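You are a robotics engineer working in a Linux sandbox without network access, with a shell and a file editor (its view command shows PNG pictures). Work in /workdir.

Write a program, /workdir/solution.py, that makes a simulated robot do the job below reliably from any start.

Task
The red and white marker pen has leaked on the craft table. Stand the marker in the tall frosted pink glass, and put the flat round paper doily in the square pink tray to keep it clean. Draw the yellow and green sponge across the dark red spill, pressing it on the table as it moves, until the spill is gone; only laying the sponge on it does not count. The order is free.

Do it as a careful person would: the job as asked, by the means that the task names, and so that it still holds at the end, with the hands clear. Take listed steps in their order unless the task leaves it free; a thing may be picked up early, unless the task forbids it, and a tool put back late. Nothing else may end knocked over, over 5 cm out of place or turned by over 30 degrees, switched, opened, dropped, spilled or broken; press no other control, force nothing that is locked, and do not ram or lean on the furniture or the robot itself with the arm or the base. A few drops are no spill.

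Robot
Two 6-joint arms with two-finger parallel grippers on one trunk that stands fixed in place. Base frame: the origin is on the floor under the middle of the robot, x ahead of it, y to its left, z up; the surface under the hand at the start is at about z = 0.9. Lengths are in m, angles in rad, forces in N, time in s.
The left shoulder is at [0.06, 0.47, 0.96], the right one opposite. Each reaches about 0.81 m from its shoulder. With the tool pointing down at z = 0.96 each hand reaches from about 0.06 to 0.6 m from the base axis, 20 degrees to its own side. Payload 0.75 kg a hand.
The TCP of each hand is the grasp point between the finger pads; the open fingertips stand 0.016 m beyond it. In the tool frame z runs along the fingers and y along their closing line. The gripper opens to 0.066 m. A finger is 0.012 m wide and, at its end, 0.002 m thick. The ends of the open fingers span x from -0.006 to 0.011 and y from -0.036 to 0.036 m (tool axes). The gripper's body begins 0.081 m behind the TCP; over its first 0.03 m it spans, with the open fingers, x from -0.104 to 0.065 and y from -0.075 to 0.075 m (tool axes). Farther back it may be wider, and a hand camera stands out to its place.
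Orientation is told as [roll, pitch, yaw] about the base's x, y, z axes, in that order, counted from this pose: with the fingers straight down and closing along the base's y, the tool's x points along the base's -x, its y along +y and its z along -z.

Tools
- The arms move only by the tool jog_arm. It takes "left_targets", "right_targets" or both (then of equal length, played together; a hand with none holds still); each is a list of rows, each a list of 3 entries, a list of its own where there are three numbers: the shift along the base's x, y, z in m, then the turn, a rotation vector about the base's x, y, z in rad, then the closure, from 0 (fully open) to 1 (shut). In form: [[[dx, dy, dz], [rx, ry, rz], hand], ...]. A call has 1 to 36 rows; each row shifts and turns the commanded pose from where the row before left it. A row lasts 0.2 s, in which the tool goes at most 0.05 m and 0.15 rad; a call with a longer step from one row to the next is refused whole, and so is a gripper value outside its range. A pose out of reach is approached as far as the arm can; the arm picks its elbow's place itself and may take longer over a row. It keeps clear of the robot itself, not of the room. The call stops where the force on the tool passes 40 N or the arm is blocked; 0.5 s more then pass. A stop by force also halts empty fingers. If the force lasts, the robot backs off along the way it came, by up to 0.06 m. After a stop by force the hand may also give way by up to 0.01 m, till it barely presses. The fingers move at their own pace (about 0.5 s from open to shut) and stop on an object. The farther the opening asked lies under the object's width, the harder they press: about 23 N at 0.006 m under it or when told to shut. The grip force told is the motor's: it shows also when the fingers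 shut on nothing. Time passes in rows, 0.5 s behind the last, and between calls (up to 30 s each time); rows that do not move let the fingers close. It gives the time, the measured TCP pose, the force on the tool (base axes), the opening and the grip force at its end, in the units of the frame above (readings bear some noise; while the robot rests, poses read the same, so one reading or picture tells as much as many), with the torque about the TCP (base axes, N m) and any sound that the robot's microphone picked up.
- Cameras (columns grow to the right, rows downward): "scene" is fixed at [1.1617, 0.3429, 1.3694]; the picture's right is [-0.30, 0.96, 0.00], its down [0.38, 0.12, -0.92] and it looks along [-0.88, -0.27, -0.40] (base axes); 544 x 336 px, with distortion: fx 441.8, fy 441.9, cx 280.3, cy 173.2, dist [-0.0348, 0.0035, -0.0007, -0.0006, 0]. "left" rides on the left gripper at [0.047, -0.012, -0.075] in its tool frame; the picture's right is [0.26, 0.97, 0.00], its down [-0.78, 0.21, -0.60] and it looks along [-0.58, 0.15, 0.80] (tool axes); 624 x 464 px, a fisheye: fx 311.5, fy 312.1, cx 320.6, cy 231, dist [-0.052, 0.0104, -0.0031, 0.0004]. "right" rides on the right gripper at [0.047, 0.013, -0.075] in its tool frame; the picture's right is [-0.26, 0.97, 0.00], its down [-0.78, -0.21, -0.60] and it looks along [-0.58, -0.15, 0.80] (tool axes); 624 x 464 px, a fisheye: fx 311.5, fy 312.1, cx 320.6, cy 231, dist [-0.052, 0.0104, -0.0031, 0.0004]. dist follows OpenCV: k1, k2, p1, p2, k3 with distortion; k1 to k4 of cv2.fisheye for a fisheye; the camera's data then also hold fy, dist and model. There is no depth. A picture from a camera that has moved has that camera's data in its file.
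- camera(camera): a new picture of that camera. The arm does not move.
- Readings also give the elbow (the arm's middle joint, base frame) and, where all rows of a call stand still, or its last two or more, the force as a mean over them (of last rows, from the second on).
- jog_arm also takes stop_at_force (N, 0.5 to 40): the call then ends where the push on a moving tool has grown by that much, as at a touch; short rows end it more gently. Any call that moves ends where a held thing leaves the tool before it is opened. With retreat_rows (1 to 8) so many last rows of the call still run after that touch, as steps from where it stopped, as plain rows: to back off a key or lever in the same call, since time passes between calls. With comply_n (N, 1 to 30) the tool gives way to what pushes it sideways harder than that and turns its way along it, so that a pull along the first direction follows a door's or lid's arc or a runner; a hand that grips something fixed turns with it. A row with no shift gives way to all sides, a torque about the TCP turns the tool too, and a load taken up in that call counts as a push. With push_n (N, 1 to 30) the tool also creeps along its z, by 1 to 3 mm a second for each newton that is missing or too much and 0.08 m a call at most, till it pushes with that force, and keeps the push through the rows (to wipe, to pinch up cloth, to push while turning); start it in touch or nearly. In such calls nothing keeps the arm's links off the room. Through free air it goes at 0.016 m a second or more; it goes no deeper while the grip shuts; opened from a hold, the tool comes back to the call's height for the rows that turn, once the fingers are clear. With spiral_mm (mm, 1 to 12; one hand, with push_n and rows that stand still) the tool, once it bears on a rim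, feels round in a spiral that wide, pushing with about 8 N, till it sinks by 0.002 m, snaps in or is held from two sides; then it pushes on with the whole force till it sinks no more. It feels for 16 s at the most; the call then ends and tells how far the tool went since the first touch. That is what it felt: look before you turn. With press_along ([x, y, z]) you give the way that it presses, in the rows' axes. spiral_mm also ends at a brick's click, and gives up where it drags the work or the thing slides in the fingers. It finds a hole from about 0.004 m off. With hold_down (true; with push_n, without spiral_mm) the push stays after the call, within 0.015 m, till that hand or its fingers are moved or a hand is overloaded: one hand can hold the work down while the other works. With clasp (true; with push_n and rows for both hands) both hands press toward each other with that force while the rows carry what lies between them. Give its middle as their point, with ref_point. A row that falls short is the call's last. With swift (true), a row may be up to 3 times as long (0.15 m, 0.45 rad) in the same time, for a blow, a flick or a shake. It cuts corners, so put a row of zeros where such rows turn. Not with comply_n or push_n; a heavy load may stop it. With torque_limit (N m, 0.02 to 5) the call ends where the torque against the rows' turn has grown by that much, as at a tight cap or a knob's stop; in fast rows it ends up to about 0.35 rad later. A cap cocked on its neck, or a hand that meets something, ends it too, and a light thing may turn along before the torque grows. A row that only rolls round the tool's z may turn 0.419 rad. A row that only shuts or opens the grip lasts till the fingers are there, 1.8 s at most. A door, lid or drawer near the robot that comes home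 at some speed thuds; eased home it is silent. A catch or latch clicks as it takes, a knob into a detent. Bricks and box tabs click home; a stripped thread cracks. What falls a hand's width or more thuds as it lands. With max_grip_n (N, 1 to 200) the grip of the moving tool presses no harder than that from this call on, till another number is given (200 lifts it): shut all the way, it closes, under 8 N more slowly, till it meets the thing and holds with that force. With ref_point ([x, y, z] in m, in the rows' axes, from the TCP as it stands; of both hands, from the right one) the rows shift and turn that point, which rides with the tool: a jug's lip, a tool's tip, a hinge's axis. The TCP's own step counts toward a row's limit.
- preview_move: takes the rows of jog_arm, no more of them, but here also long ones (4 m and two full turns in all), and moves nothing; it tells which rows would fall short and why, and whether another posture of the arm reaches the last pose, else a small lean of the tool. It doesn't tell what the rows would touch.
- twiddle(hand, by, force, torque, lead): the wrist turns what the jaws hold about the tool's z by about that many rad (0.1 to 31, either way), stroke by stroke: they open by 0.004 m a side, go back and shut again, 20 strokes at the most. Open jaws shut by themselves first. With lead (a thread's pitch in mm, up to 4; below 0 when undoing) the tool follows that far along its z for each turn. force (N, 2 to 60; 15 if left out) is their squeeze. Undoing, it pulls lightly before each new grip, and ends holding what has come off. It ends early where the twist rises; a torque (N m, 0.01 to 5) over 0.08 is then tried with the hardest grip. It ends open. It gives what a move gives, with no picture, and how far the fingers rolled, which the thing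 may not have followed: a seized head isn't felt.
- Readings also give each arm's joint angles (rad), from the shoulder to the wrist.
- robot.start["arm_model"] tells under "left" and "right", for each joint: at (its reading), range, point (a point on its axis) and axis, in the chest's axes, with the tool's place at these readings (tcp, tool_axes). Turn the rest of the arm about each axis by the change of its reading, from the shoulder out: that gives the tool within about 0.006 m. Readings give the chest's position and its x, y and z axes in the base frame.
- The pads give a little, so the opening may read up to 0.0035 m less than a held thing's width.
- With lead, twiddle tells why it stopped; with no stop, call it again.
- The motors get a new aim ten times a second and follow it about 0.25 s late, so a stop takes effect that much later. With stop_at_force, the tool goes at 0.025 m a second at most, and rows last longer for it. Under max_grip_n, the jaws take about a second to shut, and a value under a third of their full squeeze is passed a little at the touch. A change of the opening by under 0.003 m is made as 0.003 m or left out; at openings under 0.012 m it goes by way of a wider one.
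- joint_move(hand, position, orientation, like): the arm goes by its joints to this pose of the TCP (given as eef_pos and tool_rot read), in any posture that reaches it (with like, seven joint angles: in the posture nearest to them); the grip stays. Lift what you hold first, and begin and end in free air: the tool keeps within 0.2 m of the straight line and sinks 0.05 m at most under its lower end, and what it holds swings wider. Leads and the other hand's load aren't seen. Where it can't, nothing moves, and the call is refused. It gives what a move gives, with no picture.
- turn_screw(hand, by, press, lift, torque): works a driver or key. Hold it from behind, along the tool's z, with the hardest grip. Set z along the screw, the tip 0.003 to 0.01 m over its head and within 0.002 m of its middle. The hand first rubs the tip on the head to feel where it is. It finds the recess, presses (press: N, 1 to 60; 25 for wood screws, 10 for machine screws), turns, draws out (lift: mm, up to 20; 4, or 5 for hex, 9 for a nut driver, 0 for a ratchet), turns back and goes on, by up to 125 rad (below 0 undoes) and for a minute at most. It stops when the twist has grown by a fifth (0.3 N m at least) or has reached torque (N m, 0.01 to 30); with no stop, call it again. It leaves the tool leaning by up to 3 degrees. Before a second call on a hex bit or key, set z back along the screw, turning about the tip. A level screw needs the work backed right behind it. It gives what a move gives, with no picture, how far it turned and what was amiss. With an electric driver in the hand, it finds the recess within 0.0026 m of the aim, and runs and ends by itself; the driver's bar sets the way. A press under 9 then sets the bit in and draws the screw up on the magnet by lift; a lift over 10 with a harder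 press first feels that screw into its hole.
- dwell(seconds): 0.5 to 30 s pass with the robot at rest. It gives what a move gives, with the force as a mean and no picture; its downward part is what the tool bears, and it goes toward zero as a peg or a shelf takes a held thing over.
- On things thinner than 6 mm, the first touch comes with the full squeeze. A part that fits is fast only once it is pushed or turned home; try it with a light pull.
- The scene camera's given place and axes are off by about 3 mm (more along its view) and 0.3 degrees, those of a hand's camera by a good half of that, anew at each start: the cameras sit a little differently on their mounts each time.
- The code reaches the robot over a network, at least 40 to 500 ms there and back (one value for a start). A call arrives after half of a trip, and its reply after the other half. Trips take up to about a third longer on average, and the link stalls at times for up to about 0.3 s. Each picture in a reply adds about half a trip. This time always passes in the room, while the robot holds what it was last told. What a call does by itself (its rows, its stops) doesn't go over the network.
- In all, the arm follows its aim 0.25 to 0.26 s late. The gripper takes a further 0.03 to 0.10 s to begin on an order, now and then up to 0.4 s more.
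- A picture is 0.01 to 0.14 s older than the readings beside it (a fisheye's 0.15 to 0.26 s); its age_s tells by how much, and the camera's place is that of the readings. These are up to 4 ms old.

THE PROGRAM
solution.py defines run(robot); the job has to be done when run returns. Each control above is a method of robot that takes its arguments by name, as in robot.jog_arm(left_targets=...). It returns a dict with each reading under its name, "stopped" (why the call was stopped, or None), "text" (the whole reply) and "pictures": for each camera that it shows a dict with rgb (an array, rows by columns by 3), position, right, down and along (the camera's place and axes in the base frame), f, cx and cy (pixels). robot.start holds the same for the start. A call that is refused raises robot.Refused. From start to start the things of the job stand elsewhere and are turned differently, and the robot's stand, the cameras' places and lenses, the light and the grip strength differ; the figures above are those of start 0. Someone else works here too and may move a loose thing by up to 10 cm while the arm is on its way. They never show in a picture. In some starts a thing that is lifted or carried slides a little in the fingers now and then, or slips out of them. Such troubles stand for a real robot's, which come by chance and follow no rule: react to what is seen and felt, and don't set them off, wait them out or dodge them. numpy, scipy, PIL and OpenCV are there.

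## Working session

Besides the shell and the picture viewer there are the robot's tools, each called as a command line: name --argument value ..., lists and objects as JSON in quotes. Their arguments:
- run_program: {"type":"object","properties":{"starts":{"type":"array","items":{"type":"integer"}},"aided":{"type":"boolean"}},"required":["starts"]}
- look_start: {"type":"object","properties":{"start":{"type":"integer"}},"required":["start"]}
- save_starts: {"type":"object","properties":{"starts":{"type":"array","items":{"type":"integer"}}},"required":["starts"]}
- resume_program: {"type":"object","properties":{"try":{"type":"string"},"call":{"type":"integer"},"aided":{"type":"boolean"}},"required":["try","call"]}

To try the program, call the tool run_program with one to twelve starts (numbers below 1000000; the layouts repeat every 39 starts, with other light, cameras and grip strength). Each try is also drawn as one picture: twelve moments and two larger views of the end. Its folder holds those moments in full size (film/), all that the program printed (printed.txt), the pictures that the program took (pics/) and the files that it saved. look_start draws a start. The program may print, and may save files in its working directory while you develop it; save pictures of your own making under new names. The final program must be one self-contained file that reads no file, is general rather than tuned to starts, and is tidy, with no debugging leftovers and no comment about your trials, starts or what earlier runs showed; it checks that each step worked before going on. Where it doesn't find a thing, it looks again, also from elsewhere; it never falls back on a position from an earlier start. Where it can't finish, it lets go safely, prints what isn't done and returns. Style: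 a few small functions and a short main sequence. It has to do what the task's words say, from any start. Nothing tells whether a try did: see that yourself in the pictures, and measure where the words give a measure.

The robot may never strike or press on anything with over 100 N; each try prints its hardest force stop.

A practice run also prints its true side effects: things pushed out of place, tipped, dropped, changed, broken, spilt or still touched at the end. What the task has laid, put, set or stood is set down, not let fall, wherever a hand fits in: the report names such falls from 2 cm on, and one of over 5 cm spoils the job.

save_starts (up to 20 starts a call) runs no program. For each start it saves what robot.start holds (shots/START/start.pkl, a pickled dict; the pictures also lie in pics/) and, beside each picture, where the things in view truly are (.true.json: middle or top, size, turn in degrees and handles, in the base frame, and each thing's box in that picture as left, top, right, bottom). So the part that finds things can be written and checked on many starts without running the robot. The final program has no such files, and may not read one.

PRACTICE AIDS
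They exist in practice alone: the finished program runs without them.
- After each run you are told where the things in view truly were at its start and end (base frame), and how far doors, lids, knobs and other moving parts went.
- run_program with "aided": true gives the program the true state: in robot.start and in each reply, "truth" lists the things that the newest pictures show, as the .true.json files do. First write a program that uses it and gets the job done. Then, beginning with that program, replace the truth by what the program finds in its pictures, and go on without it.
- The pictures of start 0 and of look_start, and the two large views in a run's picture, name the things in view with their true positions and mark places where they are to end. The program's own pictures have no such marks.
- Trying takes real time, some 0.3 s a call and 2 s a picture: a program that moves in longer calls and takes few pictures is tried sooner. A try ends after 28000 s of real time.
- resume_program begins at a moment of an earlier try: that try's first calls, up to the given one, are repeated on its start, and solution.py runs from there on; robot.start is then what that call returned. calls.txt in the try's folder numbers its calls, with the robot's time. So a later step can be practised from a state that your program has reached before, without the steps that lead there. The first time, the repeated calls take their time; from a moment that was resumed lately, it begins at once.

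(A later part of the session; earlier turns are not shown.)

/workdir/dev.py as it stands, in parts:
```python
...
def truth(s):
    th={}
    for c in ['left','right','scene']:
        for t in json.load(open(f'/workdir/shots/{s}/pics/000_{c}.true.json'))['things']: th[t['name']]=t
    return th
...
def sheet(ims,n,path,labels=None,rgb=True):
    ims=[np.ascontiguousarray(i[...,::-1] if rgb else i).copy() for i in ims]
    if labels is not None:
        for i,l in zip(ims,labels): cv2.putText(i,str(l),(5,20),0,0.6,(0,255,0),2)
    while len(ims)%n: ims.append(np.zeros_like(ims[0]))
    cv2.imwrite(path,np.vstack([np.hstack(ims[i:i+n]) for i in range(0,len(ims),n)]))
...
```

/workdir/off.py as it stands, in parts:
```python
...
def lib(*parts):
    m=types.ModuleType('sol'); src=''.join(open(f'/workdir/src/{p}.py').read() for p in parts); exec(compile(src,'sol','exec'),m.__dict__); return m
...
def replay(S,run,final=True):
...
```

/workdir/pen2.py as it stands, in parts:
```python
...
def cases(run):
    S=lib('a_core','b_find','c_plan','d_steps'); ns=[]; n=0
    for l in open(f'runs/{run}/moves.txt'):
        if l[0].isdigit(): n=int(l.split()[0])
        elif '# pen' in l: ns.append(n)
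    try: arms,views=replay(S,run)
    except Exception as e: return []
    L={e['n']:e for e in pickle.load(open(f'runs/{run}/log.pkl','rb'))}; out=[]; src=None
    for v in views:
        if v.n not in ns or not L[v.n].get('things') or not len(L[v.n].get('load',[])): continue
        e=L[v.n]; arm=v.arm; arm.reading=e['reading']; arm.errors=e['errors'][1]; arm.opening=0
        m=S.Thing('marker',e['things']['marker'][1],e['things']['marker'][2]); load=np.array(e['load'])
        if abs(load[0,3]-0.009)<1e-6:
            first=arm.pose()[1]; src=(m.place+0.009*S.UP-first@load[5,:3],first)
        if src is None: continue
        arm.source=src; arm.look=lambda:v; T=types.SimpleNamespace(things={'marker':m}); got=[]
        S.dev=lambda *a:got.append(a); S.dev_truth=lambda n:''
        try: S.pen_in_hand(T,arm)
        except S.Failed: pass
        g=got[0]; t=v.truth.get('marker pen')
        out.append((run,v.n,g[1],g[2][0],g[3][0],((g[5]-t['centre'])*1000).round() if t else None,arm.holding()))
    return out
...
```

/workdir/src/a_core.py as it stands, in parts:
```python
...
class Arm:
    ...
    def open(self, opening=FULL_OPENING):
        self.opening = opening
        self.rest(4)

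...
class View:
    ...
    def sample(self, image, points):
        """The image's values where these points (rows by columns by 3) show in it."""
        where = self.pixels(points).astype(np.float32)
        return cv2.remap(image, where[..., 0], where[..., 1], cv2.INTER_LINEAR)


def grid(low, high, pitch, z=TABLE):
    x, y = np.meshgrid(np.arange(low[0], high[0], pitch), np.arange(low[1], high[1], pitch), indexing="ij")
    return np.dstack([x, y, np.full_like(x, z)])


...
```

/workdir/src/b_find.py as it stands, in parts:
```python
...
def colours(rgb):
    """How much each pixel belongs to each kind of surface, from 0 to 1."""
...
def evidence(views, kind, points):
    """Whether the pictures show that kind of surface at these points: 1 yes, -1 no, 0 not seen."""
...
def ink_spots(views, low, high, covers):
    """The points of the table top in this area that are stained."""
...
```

run_program --starts '[225,229,237,243,256,254,232,206,246,216]' --aided true

```text
start 225: the program ran to its end; ended at 595 s after 405 calls; force stops 0; side effects: none; picture: runs/053_start225/film.png
truly, at the start (base frame, m): marker pen middle [0.555, -0.201, 0.909], turned 18.0 degrees; pink tumbler top [0.365, -0.378, 0.909], turned 124.0 degrees; flat paper doily middle [0.431, 0.05, 0.9], its own corners [[0.479, 0.119, 0.9], [0.361, 0.098, 0.9], [0.382, -0.02, 0.9], [0.5, 0.001, 0.9]], 100% lying open; doily tray middle [0.44, 0.136, 0.911], turned 56.0 degrees; sponge middle [0.389, -0.08, 0.916]; frosted glass middle [0.365, -0.378, 0.958], turned 124.0 degrees
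truly, at the end (base frame, m): marker pen middle [0.361, -0.381, 0.976], turned -46.0 degrees; pink tumbler top [0.365, -0.378, 0.909], turned 124.0 degrees; flat paper doily middle [0.438, 0.133, 0.904], its own corners [[0.461, 0.214, 0.904], [0.356, 0.155, 0.904], [0.416, 0.051, 0.904], [0.52, 0.11, 0.904]], 100% lying open; doily tray middle [0.44, 0.137, 0.911], turned 57.0 degrees; sponge middle [0.385, -0.078, 0.916]; frosted glass middle [0.365, -0.378, 0.958], turned 124.0 degrees; hanging ribbon middle [0.632, -0.457, 0.921], its own corners [[0.531, -0.392, 0.9], [0.554, -0.362, 0.9], [0.582, -0.497, 0.9], [0.546, -0.488, 0.9]], 54% lying open

start 229: the program ran to its end; ended at 557 s after 406 calls; force stops 0; side effects: none; picture: runs/053_start229/film.png
truly, at the start (base frame, m): marker pen middle [0.394, -0.342, 0.909], turned 32.0 degrees; pink tumbler top [0.485, -0.51, 0.909], turned -46.0 degrees; flat paper doily middle [0.43, 0.0, 0.9], its own corners [[0.479, 0.069, 0.9], [0.361, 0.049, 0.9], [0.381, -0.07, 0.902], [0.5, -0.049, 0.9]], 100% lying open; doily tray middle [0.54, 0.19, 0.911], turned -92.0 degrees; sponge middle [0.34, -0.059, 0.916]; frosted glass middle [0.485, -0.51, 0.958], turned -46.0 degrees; hanging ribbon middle [0.632, -0.507, 0.921], its own corners [[0.531, -0.442, 0.9], [0.554, -0.412, 0.9], [0.582, -0.547, 0.9], [0.546, -0.538, 0.9]], 54% lying open
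truly, at the end (base frame, m): marker pen middle [0.483, -0.51, 0.976], turned -82.0 degrees; pink tumbler top [0.485, -0.51, 0.909], turned -46.0 degrees; flat paper doily middle [0.546, 0.191, 0.905], its own corners [[0.599, 0.258, 0.904], [0.48, 0.245, 0.907], [0.494, 0.126, 0.912], [0.612, 0.138, 0.904]], 100% lying open; doily tray middle [0.54, 0.19, 0.911], turned -92.0 degrees; sponge middle [0.46, 0.141, 0.938]; frosted glass middle [0.485, -0.51, 0.958], turned -46.0 degrees
The doily clings to the sponge: the two are moved together, and the sponge stays on the tray's rim

start 237: the program ran to its end; ended at 635 s after 478 calls; force stops 0; side effects: none; picture: runs/053_start237/film.png
truly, at the start (base frame, m): marker pen middle [0.342, -0.314, 0.909], turned -150.0 degrees; pink tumbler top [0.427, -0.43, 0.909], turned 78.0 degrees; flat paper doily middle [0.38, -0.001, 0.9], its own corners [[0.428, 0.069, 0.9], [0.31, 0.048, 0.9], [0.331, -0.07, 0.904], [0.449, -0.049, 0.9]], 100% lying open; doily tray middle [0.424, 0.119, 0.911], turned -145.0 degrees; sponge middle [0.337, -0.089, 0.917]; frosted glass middle [0.427, -0.43, 0.958], turned 78.0 degrees; hanging ribbon middle [0.582, -0.507, 0.921], its own corners [[0.48, -0.442, 0.9], [0.504, -0.412, 0.9], [0.532, -0.547, 0.9], [0.495, -0.538, 0.9]], 54% lying open; doily wreath middle [0.706, -0.642, 0.958], turned 180.0 degrees
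truly, at the end (base frame, m): marker pen middle [0.423, -0.431, 0.976], turned -61.0 degrees; pink tumbler top [0.427, -0.43, 0.909], turned 78.0 degrees; flat paper doily middle [0.43, 0.125, 0.906], its own corners [[0.513, 0.104, 0.904], [0.451, 0.207, 0.904], [0.35, 0.146, 0.914], [0.409, 0.042, 0.91]], 100% lying open; doily tray middle [0.425, 0.123, 0.911], turned -143.0 degrees; sponge middle [0.338, 0.135, 0.932]; frosted glass middle [0.427, -0.43, 0.958], turned 78.0 degrees; hanging ribbon middle [0.582, -0.507, 0.921], its own corners [[0.48, -0.442, 0.9], [0.504, -0.412, 0.9], [0.532, -0.547, 0.9], [0.495, -0.538, 0.9]], 54% lying open
The doily clings to the sponge: the two are moved together, and the sponge stays on the tray's rim

start 243: the program ran to its end; ended at 343 s after 260 calls; force stops 0; side effects: none; picture: runs/053_start243/film.png
truly, at the start (base frame, m): marker pen middle [0.478, -0.18, 0.909], turned -162.0 degrees; pink tumbler top [0.364, -0.368, 0.909], turned -55.0 degrees; flat paper doily middle [0.38, 0.1, 0.9], its own corners [[0.429, 0.169, 0.9], [0.31, 0.149, 0.9], [0.331, 0.03, 0.9], [0.45, 0.051, 0.9]], 100% lying open; doily tray middle [0.417, 0.385, 0.911], turned 67.0 degrees; sponge middle [0.336, -0.179, 0.916]; frosted glass middle [0.364, -0.368, 0.958], turned -55.0 degrees; hanging ribbon middle [0.582, -0.407, 0.921], its own corners [[0.48, -0.342, 0.9], [0.504, -0.312, 0.9], [0.532, -0.447, 0.9], [0.495, -0.438, 0.9]], 54% lying open
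truly, at the end (base frame, m): marker pen middle [0.358, -0.373, 0.976], turned -39.0 degrees; pink tumbler top [0.364, -0.368, 0.909], turned -55.0 degrees; flat paper doily middle [0.418, 0.381, 0.904], its own corners [[0.401, 0.465, 0.904], [0.334, 0.365, 0.904], [0.434, 0.298, 0.904], [0.501, 0.398, 0.904]], 100% lying open; doily tray middle [0.417, 0.385, 0.911], turned 67.0 degrees; sponge middle [0.327, -0.183, 0.916]; frosted glass middle [0.364, -0.368, 0.958], turned -55.0 degrees; hanging ribbon middle [0.582, -0.407, 0.921], its own corners [[0.48, -0.342, 0.9], [0.504, -0.312, 0.9], [0.532, -0.447, 0.9], [0.495, -0.438, 0.9]], 54% lying open

start 256: the program ran to its end; ended at 477 s after 342 calls; force stops 0; side effects: none; picture: runs/053_start256/film.png
truly, at the start (base frame, m): marker pen middle [0.5, -0.227, 0.909], turned 42.0 degrees; pink tumbler top [0.39, -0.337, 0.909], turned -122.0 degrees; flat paper doily middle [0.43, 0.05, 0.9], its own corners [[0.479, 0.12, 0.9], [0.36, 0.099, 0.9], [0.381, -0.02, 0.9], [0.5, 0.001, 0.9]], 100% lying open; doily tray middle [0.395, 0.335, 0.911], turned -8.0 degrees; sponge middle [0.303, -0.229, 0.916]; frosted glass middle [0.39, -0.337, 0.958], turned -122.0 degrees; hanging ribbon middle [0.632, -0.457, 0.921], its own corners [[0.531, -0.392, 0.9], [0.554, -0.362, 0.9], [0.582, -0.497, 0.9], [0.546, -0.488, 0.9]], 54% lying open
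truly, at the end (base frame, m): marker pen middle [0.39, -0.337, 0.976], turned 55.0 degrees; pink tumbler top [0.39, -0.337, 0.909], turned -123.0 degrees; flat paper doily middle [0.393, 0.334, 0.905], its own corners [[0.388, 0.419, 0.904], [0.308, 0.33, 0.906], [0.397, 0.249, 0.904], [0.477, 0.338, 0.904]], 100% lying open; doily tray middle [0.395, 0.335, 0.911], turned -8.0 degrees; sponge middle [0.314, -0.231, 0.916]; frosted glass middle [0.39, -0.337, 0.958], turned -123.0 degrees; hanging ribbon middle [0.632, -0.457, 0.921], its own corners [[0.531, -0.392, 0.9], [0.554, -0.362, 0.9], [0.582, -0.497, 0.9], [0.546, -0.488, 0.9]], 54% lying open

start 254: the program ran to its end; ended at 478 s after 369 calls; force stops 0; side effects: none; picture: runs/053_start254/film.png
truly, at the start (base frame, m): marker pen middle [0.347, -0.327, 0.909], turned -160.0 degrees; pink tumbler top [0.349, -0.431, 0.909], turned -85.0 degrees; flat paper doily middle [0.38, -0.001, 0.9], its own corners [[0.429, 0.069, 0.9], [0.31, 0.048, 0.9], [0.331, -0.07, 0.9], [0.449, -0.05, 0.9]], 100% lying open; doily tray middle [0.372, 0.114, 0.911], turned 53.0 degrees; sponge middle [0.275, -0.206, 0.916]; frosted glass middle [0.349, -0.431, 0.958], turned -85.0 degrees; hanging ribbon middle [0.582, -0.507, 0.921], its own corners [[0.48, -0.442, 0.9], [0.504, -0.412, 0.9], [0.532, -0.547, 0.9], [0.495, -0.538, 0.9]], 54% lying open
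truly, at the end (base frame, m): marker pen middle [0.343, -0.435, 0.976], turned -52.0 degrees; pink tumbler top [0.349, -0.431, 0.909], turned -85.0 degrees; flat paper doily middle [0.372, 0.111, 0.904], its own corners [[0.405, 0.189, 0.904], [0.294, 0.143, 0.904], [0.34, 0.032, 0.904], [0.451, 0.078, 0.904]], 100% lying open; doily tray middle [0.374, 0.112, 0.911], turned 54.0 degrees; sponge middle [0.272, -0.207, 0.916]; frosted glass middle [0.349, -0.431, 0.958], turned -85.0 degrees; hanging ribbon middle [0.582, -0.507, 0.921], its own corners [[0.48, -0.442, 0.9], [0.504, -0.412, 0.9], [0.532, -0.547, 0.9], [0.495, -0.538, 0.9]], 54% lying open

start 232: the program ran to its end; ended at 636 s after 383 calls; force stops 0; side effects: none; picture: runs/053_start232/film.png
truly, at the start (base frame, m): marker pen middle [0.322, -0.267, 0.909], turned -24.0 degrees; pink tumbler top [0.283, -0.372, 0.909], turned -27.0 degrees; flat paper doily middle [0.38, 0.05, 0.9], its own corners [[0.429, 0.119, 0.9], [0.311, 0.099, 0.9], [0.331, -0.019, 0.902], [0.45, 0.001, 0.9]], 100% lying open; doily tray middle [0.379, 0.35, 0.911], turned -79.0 degrees; sponge middle [0.31, -0.053, 0.916]; frosted glass middle [0.283, -0.372, 0.958], turned -27.0 degrees; hanging ribbon middle [0.582, -0.457, 0.921], its own corners [[0.481, -0.392, 0.9], [0.504, -0.362, 0.9], [0.532, -0.497, 0.9], [0.496, -0.488, 0.9]], 54% lying open
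truly, at the end (base frame, m): marker pen middle [0.28, -0.374, 0.976], turned -37.0 degrees; pink tumbler top [0.283, -0.372, 0.909], turned -27.0 degrees; flat paper doily middle [0.384, 0.355, 0.905], its own corners [[0.448, 0.411, 0.904], [0.328, 0.419, 0.907], [0.321, 0.299, 0.912], [0.44, 0.291, 0.904]], 100% lying open; doily tray middle [0.379, 0.351, 0.911], turned -79.0 degrees; sponge middle [0.3, 0.272, 0.938]; frosted glass middle [0.283, -0.372, 0.958], turned -27.0 degrees; hanging ribbon middle [0.582, -0.457, 0.921], its own corners [[0.481, -0.392, 0.9], [0.504, -0.362, 0.9], [0.532, -0.497, 0.9], [0.496, -0.488, 0.9]], 54% lying open
The doily clings to the sponge: the two are moved together, and the sponge stays on the tray's rim

start 206: the program ran to its end; ended at 607 s after 363 calls; force stops 0; side effects: none; picture: runs/053_start206/film.png
truly, at the start (base frame, m): marker pen middle [0.331, -0.023, 0.909], turned 177.0 degrees; pink tumbler top [0.375, -0.216, 0.909], turned 150.0 degrees; flat paper doily middle [0.38, 0.299, 0.9], its own corners [[0.428, 0.369, 0.9], [0.31, 0.348, 0.9], [0.331, 0.229, 0.9], [0.449, 0.251, 0.9]], 100% lying open; doily tray middle [0.486, 0.439, 0.911], turned 42.0 degrees; sponge middle [0.325, 0.089, 0.916]; frosted glass middle [0.375, -0.216, 0.958], turned 150.0 degrees; hanging ribbon middle [0.582, -0.207, 0.921], its own corners [[0.481, -0.142, 0.9], [0.504, -0.112, 0.9], [0.532, -0.247, 0.9], [0.496, -0.238, 0.9]], 54% lying open
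truly, at the end (base frame, m): marker pen middle [0.374, -0.214, 0.976], turned -149.0 degrees; pink tumbler top [0.375, -0.216, 0.909], turned 150.0 degrees; flat paper doily middle [0.477, 0.424, 0.904], its own corners [[0.462, 0.508, 0.904], [0.393, 0.409, 0.905], [0.492, 0.34, 0.904], [0.561, 0.439, 0.904]], 100% lying open; doily tray middle [0.479, 0.43, 0.911], turned 42.0 degrees; sponge middle [0.324, 0.086, 0.916]; frosted glass middle [0.375, -0.216, 0.958], turned 150.0 degrees

start 246: the program ran to its end; ended at 426 s after 322 calls; force stops 0; side effects: none; picture: runs/053_start246/film.png
truly, at the start (base frame, m): marker pen middle [0.344, -0.135, 0.909], turned -148.0 degrees; pink tumbler top [0.426, -0.305, 0.909], turned 67.0 degrees; flat paper doily middle [0.43, 0.05, 0.9], its own corners [[0.479, 0.119, 0.9], [0.36, 0.099, 0.9], [0.381, -0.02, 0.9], [0.5, 0.001, 0.9]], 100% lying open; doily tray middle [0.422, 0.36, 0.911], turned 74.0 degrees; sponge middle [0.317, -0.021, 0.916]; frosted glass middle [0.426, -0.305, 0.958], turned 67.0 degrees
truly, at the end (base frame, m): marker pen middle [0.421, -0.311, 0.976], turned 14.0 degrees; pink tumbler top [0.426, -0.305, 0.909], turned 67.0 degrees; flat paper doily middle [0.423, 0.356, 0.904], its own corners [[0.412, 0.44, 0.904], [0.339, 0.344, 0.904], [0.434, 0.271, 0.904], [0.507, 0.367, 0.904]], 100% lying open; doily tray middle [0.422, 0.36, 0.911], turned 74.0 degrees; sponge middle [0.312, -0.019, 0.916]; frosted glass middle [0.426, -0.305, 0.958], turned 67.0 degrees; hanging ribbon middle [0.632, -0.457, 0.921], its own corners [[0.53, -0.392, 0.9], [0.554, -0.362, 0.9], [0.582, -0.497, 0.9], [0.545, -0.488, 0.9]], 54% lying open
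Could not stand the marker in the glass: the marker is no longer under the fingers

start 216: the program ran to its end; ended at 501 s after 373 calls; force stops 0; side effects: none; picture: runs/053_start216/film.png
truly, at the start (base frame, m): marker pen middle [0.302, -0.25, 0.909], turned 151.0 degrees; pink tumbler top [0.418, -0.267, 0.909], turned 66.0 degrees; flat paper doily middle [0.38, 0.099, 0.9], its own corners [[0.428, 0.169, 0.9], [0.31, 0.148, 0.9], [0.332, 0.03, 0.9], [0.45, 0.051, 0.9]], 100% lying open; doily tray middle [0.355, 0.183, 0.911], turned 15.0 degrees; sponge middle [0.271, -0.085, 0.916]; frosted glass middle [0.418, -0.267, 0.958], turned 66.0 degrees; hanging ribbon middle [0.582, -0.407, 0.921], its own corners [[0.48, -0.342, 0.9], [0.504, -0.312, 0.9], [0.532, -0.447, 0.9], [0.495, -0.438, 0.9]], 54% lying open
truly, at the end (base frame, m): marker pen middle [0.412, -0.274, 0.976], turned -36.0 degrees; pink tumbler top [0.418, -0.267, 0.909], turned 66.0 degrees; flat paper doily middle [0.339, 0.18, 0.904], its own corners [[0.353, 0.264, 0.904], [0.255, 0.194, 0.905], [0.324, 0.096, 0.904], [0.422, 0.165, 0.904]], 100% lying open; doily tray middle [0.34, 0.182, 0.911], turned 15.0 degrees; sponge middle [0.267, -0.086, 0.916]; frosted glass middle [0.418, -0.267, 0.958], turned 66.0 degrees; hanging ribbon middle [0.582, -0.407, 0.921], its own corners [[0.48, -0.342, 0.9], [0.504, -0.312, 0.9], [0.532, -0.447, 0.9], [0.495, -0.438, 0.9]], 54% lying open
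```

```bash
cd /workdir; cat > margins.py <<'E'
import glob,re,sys,collections,numpy as np
D=collections.defaultdict(list)
for f in sorted(glob.glob(f'runs/{sys.argv[1]}*/moves.txt')):
    s=f.split('start')[1].split('/')[0]
    for l in open(f):
        m=re.search(r'# fit (\w+) (\d) (\S+) fit (\S+)',l)
        if m and m[3]=='0.13': D[f'find {m[1]}'].append((float(m[4]),s))
        if m and m[3]=='0': D[f'close {m[1]}'].append((float(m[4]),s))
        m=re.search(r'# (top|laid) .*fit (\S+)',l)
        if m: D[m[1]].append((float(m[2]),s))
        m=re.search(r'# pen (\S+)',l)
        if m: D['pen'].append((float(m[1]),s))
    st=[l for l in open(f) if '# stains' in l]; D['stain0'].append((int(re.search(r'\((\d+)',st[0])[1]),s)); D['stain n'].append((-len(st),s))
for k,v in sorted(D.items()): v.sort(); print(k,len(v),'med',v[len(v)//2][0],'low',' '.join(f'{a}@{b}' for a,b in v[:7]))
E
python3 margins.py '0[45][693]'; ls runs/053_start225/film | tr '\n' ' '; cat > ends.py <<'E'
import glob,sys,cv2,os
from dev import sheet
ds=[d for a in sys.argv[1:] for d in sorted(glob.glob(f'runs/{a}*'))]; ims=[]
for d in ds:
    f=sorted(glob.glob(d+'/film/*.png'))[-1]; im=cv2.imread(f); ims.append(im[150:336])
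sheet(ims,3,'pics/v.png',[d.split('start')[1] for d in ds],rgb=False)
E
```

```text
00_0s.png 01_27s.png 02_57s.png 03_81s.png 04_121s.png 05_152s.png 06_201s.png 07_251s.png 08_312s.png 09_387s.png 10_505s.png 11_595s.png Traceback (most recent call last):
  File "/workdir/margins.py", line 13, in <module>
    st=[l for l in open(f) if '# stains' in l]; D['stain0'].append((int(re.search(r'\((\d+)',st[0])[1]),s)); D['stain n'].append((-len(st),s))
                                                                                             ~~^^^
IndexError: list index out of range
```

```bash
cd /workdir; sed -i "s/for f in sorted(glob.glob(f'runs\/{sys.argv\[1\]}\*\/moves.txt')):/for f in [f for a in sys.argv[1:] for f in sorted(glob.glob(f'runs\/{a}*\/moves.txt'))]:/" margins.py; python3 margins.py 046 049 053; python3 ends.py 053 049_start14; python3 -c "
import cv2;print(cv2.imread('/workdir/pics/v.png').shape)"
```

```text
close doily 31 med 0.67 low 0.58@130 0.64@216 0.65@137 0.65@243 0.66@102 0.66@119 0.66@121
close glass 33 med 0.26 low 0.14@256 0.18@139 0.18@229 0.2@102 0.21@124 0.21@206 0.22@150
close marker 84 med 0.58 low -0.39@206 -0.39@246 -0.38@145 -0.3@119 -0.24@142 0.28@124 0.42@146
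close sponge 145 med 0.59 low 0.32@119 0.41@127 0.41@136 0.41@136 0.42@136 0.43@124 0.44@132
close tray 85 med 0.4 low 0.25@146 0.25@216 0.26@206 0.27@216 0.28@141 0.28@206 0.3@141
find doily 152 med 0.73 low 0.14@130 0.15@130 0.15@130 0.33@146 0.36@216 0.37@225 0.39@237
find glass 40 med 0.3 low 0.26@102 0.26@102 0.26@119 0.26@139 0.26@246 0.26@256 0.27@130
find marker 68 med 0.77 low -0.06@149 0.06@149 0.06@149 0.19@149 0.19@149 0.19@149 0.19@149
find sponge 253 med 0.76 low 0.67@121 0.67@121 0.68@145 0.68@232 0.69@149 0.7@121 0.7@145
find tray 146 med 0.76 low 0.51@124 0.53@130 0.54@133 0.54@146 0.57@243 0.59@130 0.59@256
laid 38 med 0.61 low 0.21@256 0.22@146 0.24@130 0.29@130 0.29@146 0.3@256 0.37@243
pen 76 med 0.86 low 0.52@124 0.63@256 0.68@139 0.71@124 0.74@140 0.74@143 0.75@229
stain n 34 med -2 low -2@102 -2@118 -2@119 -2@121 -2@124 -2@126 -2@127
stain0 34 med 1453 low 570@256 1110@254 1149@130 1173@246 1253@134 1266@119 1309@133
top 66 med 0.97 low 0.96@130 0.96@134 0.96@134 0.96@254 0.96@256 0.97@118 0.97@118
(1116, 1920, 3)
```

View /workdir/pics/v.png

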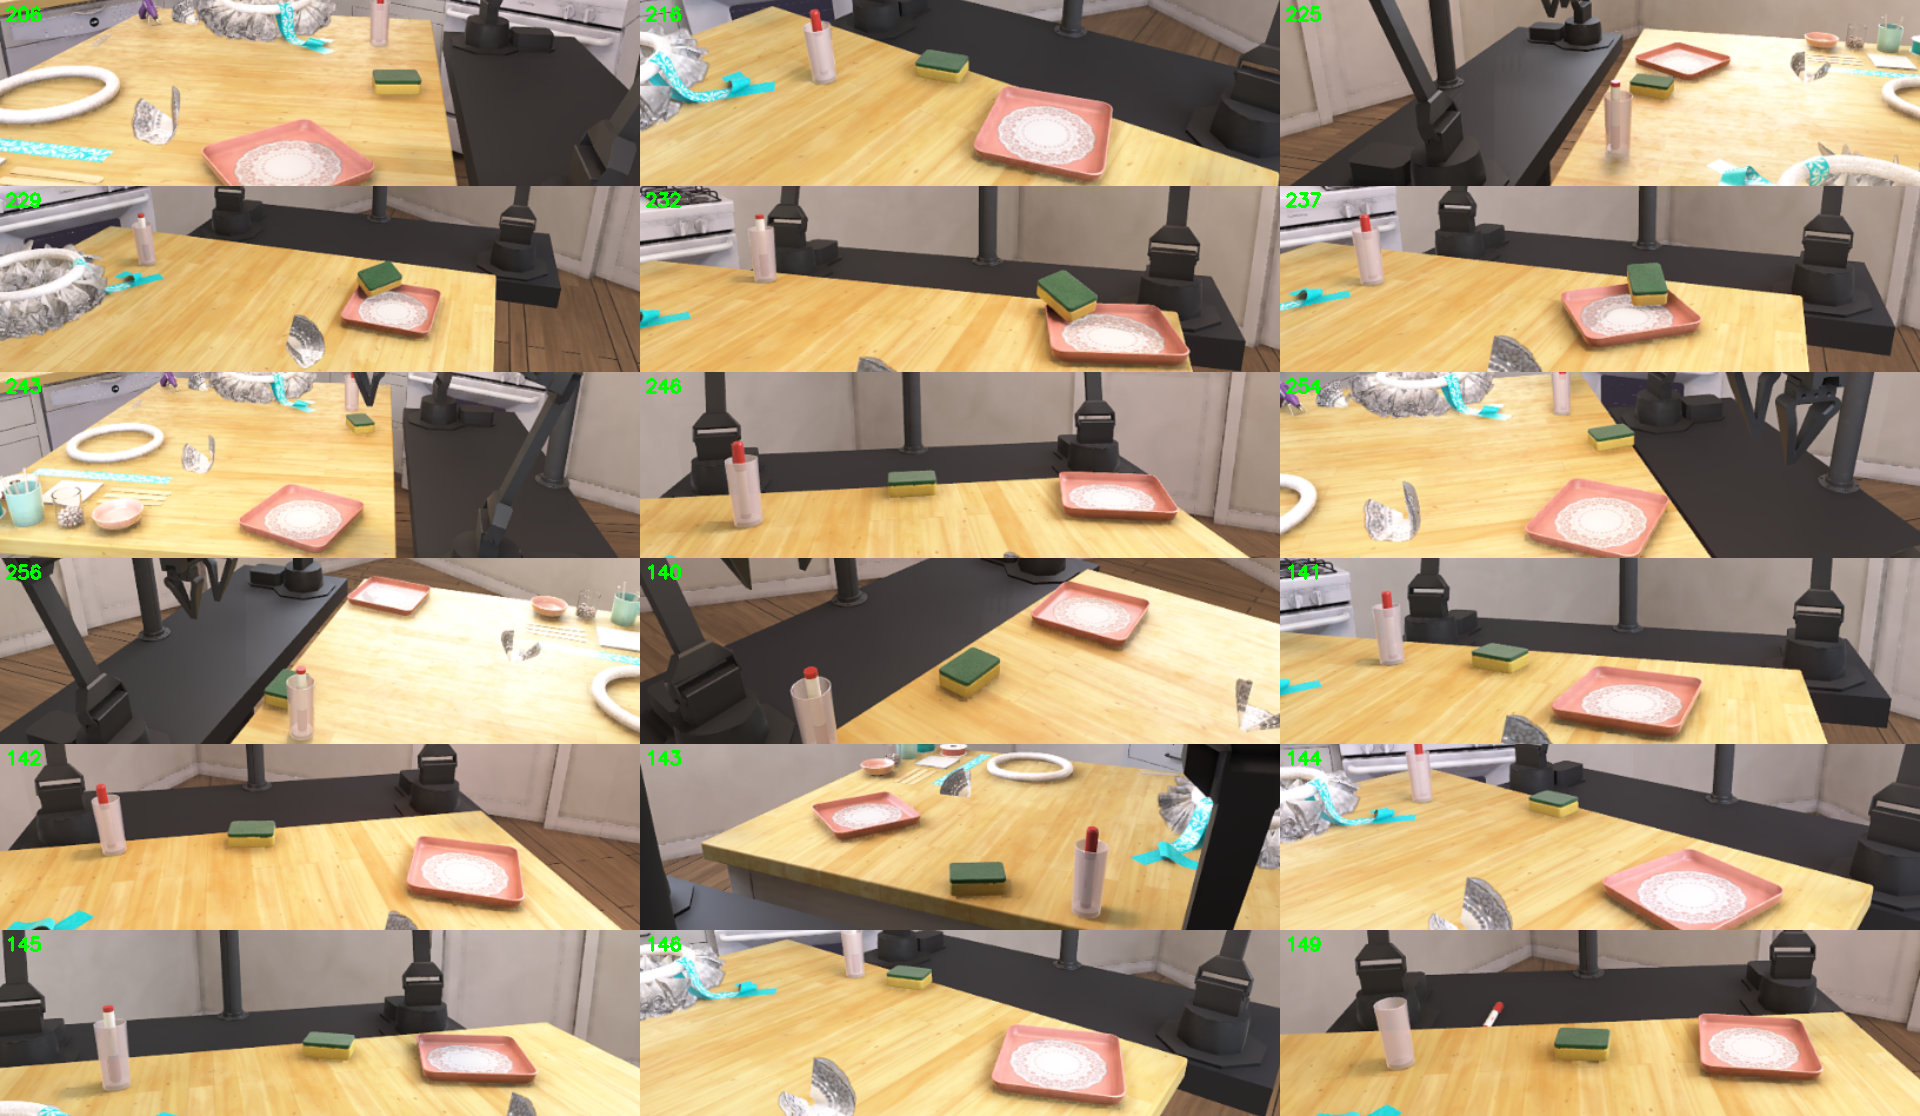

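```bash
cd /workdir; grep -B7 -m1 "# stains" runs/053_start256/moves.txt | grep "camera\|stains" | cut -c1-200; cat > t.py <<'E'
from off import *
S=lib('a_core','b_find')
ims=[];lab=[]
for run in ('053_start256','053_start254','053_start225'):
    arms,views=replay(S,run); n=0; ns=[]
    for l in open(f'runs/{run}/moves.txt'):
        if 'camera' in l: ns.append(int(l.split()[0]))
        if '# stains' in l: break
    V=[v for v in views if v.n in ns[-2:]]; d=np.array(views[8].truth['flat paper doily']['centre'])+(0.085,-0.16,0)
    print(run,'survey',[len(s) for s in S.ink_spots(views[:16],d-0.1,d+0.1,[])])
    pts=S.grid(d-0.08,d+0.08,0.0008)
    for v in V:
        c=S.colours(v.rgb); ims+= [v.sample(v.rgb,pts),np.dstack([v.sample(c['ink'],pts)*255]*3).astype(np.uint8)]; lab+=[run[9:],'']
        print(v.sample(v.rgb,pts)[90:110,90:110].mean(axis=(0,1)).round())
    ims.append(np.dstack([(S.evidence(views[:16],'ink',pts)+1)*127]*3).astype(np.uint8)); lab.append('survey')
sheet(ims,5,'pics/v.png',lab)
E
python3 t.py
```

```text
198 camera right
201 camera right
   # stains [(570, [0.516, -0.119]), (62, [0.519, -0.089]), (10, [0.537, -0.089])]
053_start256 survey [1161]
[209. 127.  93.]
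[195. 118.  91.]
053_start254 survey [1252]
[188. 113.  83.]
[191. 115.  86.]
053_start225 survey [1435]
[165.  99.  70.]
[170. 100.  76.]
```

View /workdir/pics/v.png

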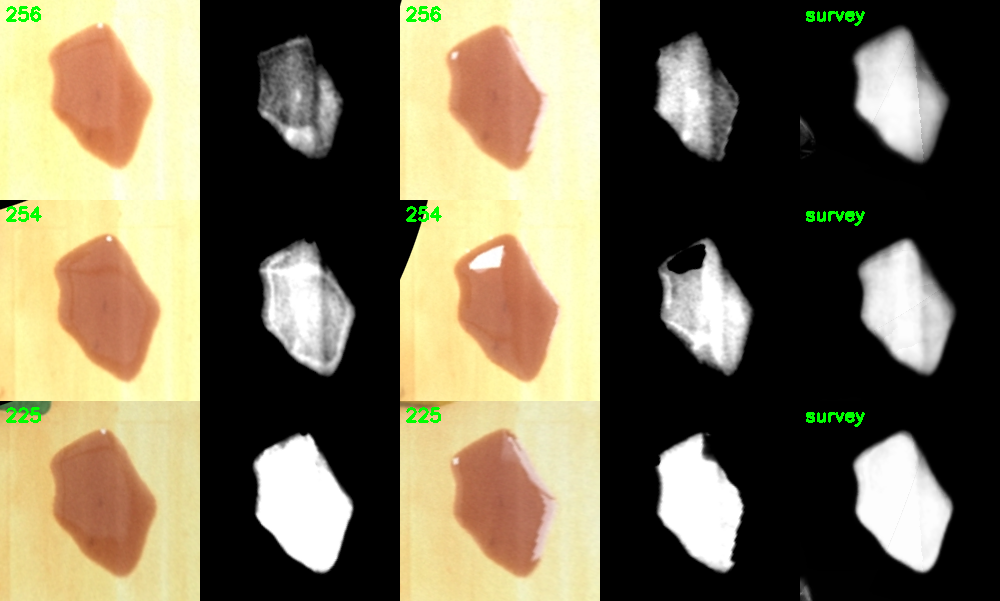

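```bash
cd /workdir; cat mk.sh; wc -l src/*; cat src/a_core.py
```

```text
#!/bin/bash
cd /workdir; cat src/a_core.py src/b_find.py src/c_plan.py src/d_steps.py src/e_doily.py ${1:+src/y_emb.py src/x_lib.py} src/${1:-x_main}.py src/z_log.py > solution.py; python3 -c "import solution"
  303 src/a_core.py
  160 src/b_find.py
  196 src/c_plan.py
  356 src/d_steps.py
  284 src/e_doily.py
   34 src/x_e1.py
   24 src/x_e10.py
   18 src/x_e11.py
   23 src/x_e12.py
   15 src/x_e13.py
   10 src/x_e14.py
   10 src/x_e15.py
   17 src/x_e16.py
   31 src/x_e2.py
   48 src/x_e3.py
   33 src/x_e4.py
    9 src/x_e5.py
    9 src/x_e6.py
   18 src/x_e7.py
   30 src/x_e8.py
   15 src/x_e9.py
   19 src/x_lib.py
   32 src/x_main.py
    9 src/x_survey.py
   12 src/y_emb.py
   55 src/z_log.py
 1770 total
"""Stand the marker in the glass, wipe up the spill, and lay the doily in the tray."""
import itertools
from collections import namedtuple

import cv2
import numpy as np
from scipy import ndimage
from scipy.optimize import least_squares, minimize
from scipy.spatial.transform import Rotation

TABLE, PLATFORM = 0.9, 0.833  # heights of the table and of the board that bears the arms
UP = np.array([0.0, 0.0, 1.0])
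SIDES = {"left": 1, "right": -1}
UPPER_ARM, FOREARM, HAND, ELBOW_BEND = 0.3058, 0.3, 0.2, 0.196
LOWEST, HIGHEST = np.array([(-2.9, 2.9), (-1.2, 1.15), (0.75, 2.8), (-2.8, 2.8), (0.25, 2.1), (-2.95, 2.95)]).T  # joints
FULL_OPENING, FINGERTIP = 0.066, 0.016


class Failed(Exception):
    """A step did not work; the text says why."""


# ---------------------------------------------------------------- geometry

def turn(x, y, z):
    return Rotation.from_rotvec([x, y, z]).as_matrix()


def toward(heading):
    return np.array([np.cos(heading), np.sin(heading), 0.0])


def bearing(vector):
    return np.arctan2(vector[1], vector[0])


def angle(start, end):
    """The turn about the vertical from one direction to another."""
    return (bearing(end) - bearing(start) + np.pi) % (2 * np.pi) - np.pi


def at_height(point, z):
    return np.array([point[0], point[1], z])


def attitude(heading, lean=0.0, roll=0.0):
    """Tool axes: fingers down, leaning their tips to the heading, rolled about themselves."""
    return turn(0, 0, heading) @ turn(0, np.pi - lean, 0) @ turn(0, 0, roll)


def shoulder(side):
    return np.array([0.06, 0.47 * SIDES[side], 0.96])


def forward(side, q):
    """Position and axes of the tool at these joint angles."""
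    upper = Rotation.from_euler("ZY", [q[0], q[1] + ELBOW_BEND]).as_matrix()
    fore = Rotation.from_euler("ZY", [q[0], q[1] + q[2]]).as_matrix()
    axes = fore @ Rotation.from_euler("ZYZ", q[3:]).as_matrix()
    return shoulder(side) + UPPER_ARM * upper[:, 2] + FOREARM * fore[:, 2] + HAND * axes[:, 2], axes


def inverse(side, position, axes, least_bend=0.0):
    """Joint angles that bring the tool to this pose, or as near as it gets with the elbow bent that much."""
    wrist = position - HAND * axes[:, 2] - shoulder(side)
    cosine = (wrist @ wrist - UPPER_ARM ** 2 - FOREARM ** 2) / (2 * UPPER_ARM * FOREARM)
    elbow = max(np.arccos(np.clip(cosine, -1, 1)), least_bend)
    lift = (np.arctan2(np.hypot(*wrist[:2]), wrist[2])
            - np.arctan2(FOREARM * np.sin(elbow), UPPER_ARM + FOREARM * np.cos(elbow)))
    fore = Rotation.from_euler("ZY", [bearing(wrist), lift + elbow]).as_matrix()
    hand = Rotation.from_matrix(fore.T @ axes).as_euler("ZYZ")
    return np.r_[bearing(wrist), lift - ELBOW_BEND, elbow + ELBOW_BEND, hand]


def ease(side, position, axes):
    """How far this pose keeps from the arm's limits, in rad; below zero it is out of reach."""
    q = inverse(side, position, axes)
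    return min(*(q - LOWEST), *(HIGHEST - q))


# ---------------------------------------------------------------- arms and cameras

class Arm:
    """One arm, moved in true coordinates once its errors are known."""

    def __init__(self, robot, side):
        self.robot, self.side, self.reading = robot, side, robot.start
        self.errors = np.zeros(12)  # six joint zeros, then the camera's shift and turn on its mount
        self.opening, self.parked = FULL_OPENING, False
        self.held, self.source = None, None  # the name of the thing in the hand, and the pose it was taken at
        self.load = []  # balls (x, y, z, radius) in the tool's axes that fill that thing

    def joints(self):
        axes = Rotation.from_euler("xyz", self.reading[self.side + "_tool_rot"]).as_matrix() @ attitude(0)
        return inverse(self.side, np.array(self.reading[self.side + "_eef_pos"]), axes)

    def pose(self):
        return forward(self.side, self.joints() + self.errors[:6])

    def width(self):
        return self.reading[self.side + "_grip_width"]

    def pressure(self):
        """How hard the hand bears down, the joints' friction included."""
        return self.reading[self.side + "_contact_force"][2]

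    def holding(self):
        """Shut fingers hold something if a gap is left; parted ones, if they press."""
        return self.reading[self.side + "_finger_force"] > 4 if self.opening else self.width() > 0.0006

    def play(self, rows):
        """Run rows of shifts and turns; false if they were cut short because a thing gave way but is still held."""
        self.parked = False
        for first in range(0, len(rows), 36):
            targets = [[shift.tolist(), spin.tolist(), 1 - self.opening / FULL_OPENING]
                       for shift, spin in rows[first:first + 36]]
            self.reading = self.robot.jog_arm(**{self.side + "_targets": targets})
            if stop := self.reading["stopped"]:
                if "left the tool" in stop and self.holding():
                    return False
                raise Failed(f"the {self.side} arm {stop}")
        return True

    def move(self, position, axes=None, step=0.04):
        """Go straight to a pose, turning the hand the way that its joints allow."""
        axes = self.pose()[1] if axes is None else axes
        first, last = self.joints(), inverse(self.side, np.array(position), axes, 0.55) - self.errors[:6]
        last = np.clip(last, LOWEST - 0.05, HIGHEST + 0.05)
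        shift = forward(self.side, last)[0] - forward(self.side, first)[0]
        step = min(step, 0.035 * (min(first[2], last[2]) - ELBOW_BEND))  # a stretched arm feels its friction more
        for count in itertools.count(int(np.linalg.norm(shift) / step) + 1):
            way = Rotation.from_matrix([forward(self.side, q)[1] for q in np.linspace(first, last, count + 1)])
            spins = way[1:] * way[:-1].inv()
            if spins.magnitude().max() < 0.13:
                break
        if not self.play([(shift / count, spin) for spin in spins.as_rotvec()]):
            self.move(position, axes, step)

    def settle(self, position, axes=None, within=0.003, step=0.02):
        """Move, then correct what the soft joints have left over, unless the hand has come to bear on something."""
        axes = self.pose()[1] if axes is None else axes
        for _ in range(5):
            self.move(position, axes, step)
            if np.linalg.norm(self.pose()[0] - position) < within or self.pressure() > 17:
                break

    def shift(self, by, step=0.02):
        self.move(self.pose()[0] + by, step=step)

    def rest(self, rows=2):
        self.play([(np.zeros(3), np.zeros(3))] * rows)

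    def open(self, opening=FULL_OPENING):
        self.opening = opening
        self.rest(4)

    def take(self, name, points, radius, opening=0.0):
        """Close the fingers on a thing, which balls of this radius round these points fill."""
        self.open(opening)
        if not self.holding():
            raise Failed(f"the fingers missed the {name}")
        self.held, self.source = name, self.pose()
        self.load = [(*point, radius) for point in (np.array(points) - self.source[0]) @ self.source[1]]

    def park(self):
        if not self.parked:
            self.move(at_height(self.pose()[0], max(self.pose()[0][2], 1.12)))
            self.move((0.28, 0.45 * SIDES[self.side], 1.2), attitude(0))
            self.parked = True

    def look(self):
        self.rest()
        return View(self, self.robot.camera(camera=self.side)["pictures"][self.side])


class View:
    """A picture of a hand's camera, placed by the arm's present calibration."""

    def __init__(self, arm, picture):
        self.arm, self.rgb, self.joints = arm, np.ascontiguousarray(picture["rgb"]), arm.joints()
        self.focal, self.middle = np.array([picture["f"], picture["fy"]]), np.array([picture["cx"], picture["cy"]])
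        self.distortion = np.array(picture["dist"], float)
        position, axes = forward(arm.side, self.joints)
        told = np.array([picture["right"], picture["down"], picture["along"]]).T
        self.mount = axes.T @ (picture["position"] - position), Rotation.from_matrix(axes.T @ told).as_matrix()
        self.free, self.colours = self.unhidden(), None

    def pose(self, errors=None):
        errors = self.arm.errors if errors is None else errors
        position, axes = forward(self.arm.side, self.joints + errors[:6])
        return position + axes @ (self.mount[0] + errors[6:9]), axes @ turn(*errors[9:]) @ self.mount[1]

    def pixels(self, points, errors=None):
        place, axes = self.pose(errors)
        local = (np.asarray(points) - place) @ axes
        radius = np.hypot(local[..., 0], local[..., 1]) + 1e-9
        slant = np.minimum(np.arctan2(radius, local[..., 2]), 1.5)
        bent = slant * np.polyval([*self.distortion[::-1], 1], slant ** 2)
        return local[..., :2] * (bent / radius)[..., None] * self.focal + self.middle

    def unhidden(self):
        """The part of the picture that lies within the lens and is covered neither by a finger nor by the load."""
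        position, axes = forward(self.arm.side, self.joints + self.arm.errors[:6])
        free = np.zeros(self.rgb.shape[:2], np.uint8)
        cv2.circle(free, tuple(self.middle.astype(int).tolist()), int(self.focal[0]), 1, -1)
        for sign in (-1, 1):
            corners = np.array([(x, sign * (self.arm.width() / 2 + y), z)
                                for z, xs, ys in ((0.019, (-0.008, 0.013), (-0.002, 0.005)),
                                                  (-0.04, (-0.012, 0.022), (-0.003, 0.034)),
                                                  (-0.08, (-0.012, 0.022), (-0.003, 0.06)))
                                for x in xs for y in ys])
            for a, b, c in itertools.combinations(corners, 3):
                rim = np.concatenate([np.linspace(p, q, 6) for p, q in ((a, b), (b, c), (c, a))])
                cv2.fillPoly(free, [self.pixels(position + rim @ axes.T).astype(np.int32)], 0)
        free |= cv2.erode((self.rgb[..., 0] > 160).astype(np.uint8), np.ones((7, 7)))  # the fingers are dark
        for *middle, radius in self.arm.load:
            size = self.focal[0] * radius / np.linalg.norm(middle - self.mount[0])
            cv2.circle(free, tuple(self.pixels(position + axes @ middle).astype(int).tolist()), int(size), 0, -1)
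        return free

    def sample(self, image, points):
        """The image's values where these points (rows by columns by 3) show in it."""
        where = self.pixels(points).astype(np.float32)
        return cv2.remap(image, where[..., 0], where[..., 1], cv2.INTER_LINEAR)


def grid(low, high, pitch, z=TABLE):
    x, y = np.meshgrid(np.arange(low[0], high[0], pitch), np.arange(low[1], high[1], pitch), indexing="ij")
    return np.dstack([x, y, np.full_like(x, z)])


# ---------------------------------------------------------------- calibration

def landmarks(view):
    """Marks on the table top: their places, descriptors and rays in the camera's axes."""
    points = grid((0.2, -0.75), (0.85, 0.75), 0.0013)
    place, axes = view.pose()
    grey = cv2.cvtColor(view.sample(view.rgb, points), cv2.COLOR_RGB2GRAY)
    near = np.sum((points - place) ** 2, axis=2) < place[2] - TABLE
    usable = cv2.erode((view.sample(view.free, points) & (grey > 70) & near).astype(np.uint8), np.ones((15, 15)))
    sift = cv2.SIFT_create(contrastThreshold=0.008, edgeThreshold=12)
    upright = {mark.pt: cv2.KeyPoint(*mark.pt, mark.size, 0, mark.response, mark.octave)
               for mark in sift.detect(grey, usable) if mark.size < 25}
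    marks, descriptors = sift.compute(grey, list(upright.values()))
    spots = points[0, 0] + 0.0013 * np.array([(mark.pt[1], mark.pt[0], 0) for mark in marks]).reshape(-1, 3)
    return spots[:, :2], descriptors, (spots - place) @ axes


def shared_rays(one, other):
    """Pairs of rays to marks that both pictures show."""
    if min(len(one[0]), len(other[0])) < 10:
        return np.zeros((0, 2, 3))
    allowed = np.linalg.norm(one[0][:, None] - other[0], axis=2) < 0.1
    matches = cv2.BFMatcher().knnMatch(one[1], other[1], 2, allowed.astype(np.uint8))
    pairs = np.array([(m[0].queryIdx, m[0].trainIdx) for m in matches
                      if len(m) == 2 and m[0].distance < min(0.8 * m[1].distance, 330)])
    if len(pairs) >= 10:
        fits = cv2.findHomography(one[0][pairs[:, 0]], other[0][pairs[:, 1]], cv2.RANSAC, 0.002)[1]
        pairs = pairs[fits[:, 0] > 0] if fits is not None else []
    if len(pairs) < 10:
        return np.zeros((0, 2, 3))
    pairs = pairs[::len(pairs) // 40 + 1]
    return np.stack([one[2][pairs[:, 0]], other[2][pairs[:, 1]]], axis=1)


def calibrate(arms, views):
    """Fit the arms' errors so that all pictures agree on the table; returns the misfit in pixels."""
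    marks = [landmarks(view) for view in views]
    shared = {(i, j): shared_rays(marks[i], marks[j]) for i, j in itertools.combinations(range(len(views)), 2)}
    rays = np.concatenate(list(shared.values()))
    owners = np.repeat(list(shared), [len(pairs) for pairs in shared.values()], axis=0)
    spread = np.tile([0.014, 0.006, 0.006, 0.04, 0.04, 0.04, *[0.0012] * 3, *[0.003] * 3], len(arms))
    if len(rays) < 100:
        return np.inf

    def misfit(errors):
        poses = [view.pose(errors.reshape(-1, 12)[arms.index(view.arm)]) for view in views]
        places, axes = (np.array(part)[owners] for part in zip(*poses))
        sight = np.einsum("nkij,nkj->nki", axes, rays)
        sight *= ((TABLE - places[..., 2]) / sight[..., 2])[..., None]
        blur = np.linalg.norm(sight, axis=2) ** 1.5 / np.sqrt(places[..., 2] - TABLE) / views[0].focal[0]
        return (np.diff(places + sight, axis=1)[:, 0, :2] / np.hypot(*blur.T)[:, None]).ravel()

    errors, weights = np.zeros(len(spread)), 1.0
    for tolerance in (20, 5, 2, 1, 1):
        weights = 0.3 / np.hypot(1, misfit(errors) / tolerance)
        errors = least_squares(lambda e: np.r_[weights * misfit(e), e / spread], errors, x_scale=spread).x
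    for arm, own in zip(arms, errors.reshape(-1, 12)):
        arm.errors = own
    return np.median(np.abs(misfit(errors)))


def survey(arm, lower=0.0):
    """Pictures of this arm's half of the table, from postures that show up its errors."""
    sign, views = SIDES[arm.side], []
    for x, y, z, heading, lean in ((0.25, 0.40, 1.20, 0.0, 0.0), (0.43, 0.42, 1.17, 0.0, 0.2),
                                   (0.40, 0.33, 1.15, -1.7, -0.3), (0.40, 0.17, 1.13, -0.3, 0.25),
                                   (0.27, 0.10, 1.14, 0.0, 0.0), (0.37, 0.04, 1.10, -1.2, 0.35),
                                   (0.36, 0.17, 1.17, 1.2, -0.5), (0.33, 0.28, 1.19, 1.5, -1.1)):
        arm.move((x, sign * y, z - lower), attitude(sign * heading, lean))
        views.append(arm.look())
    arm.park()
    return views
```

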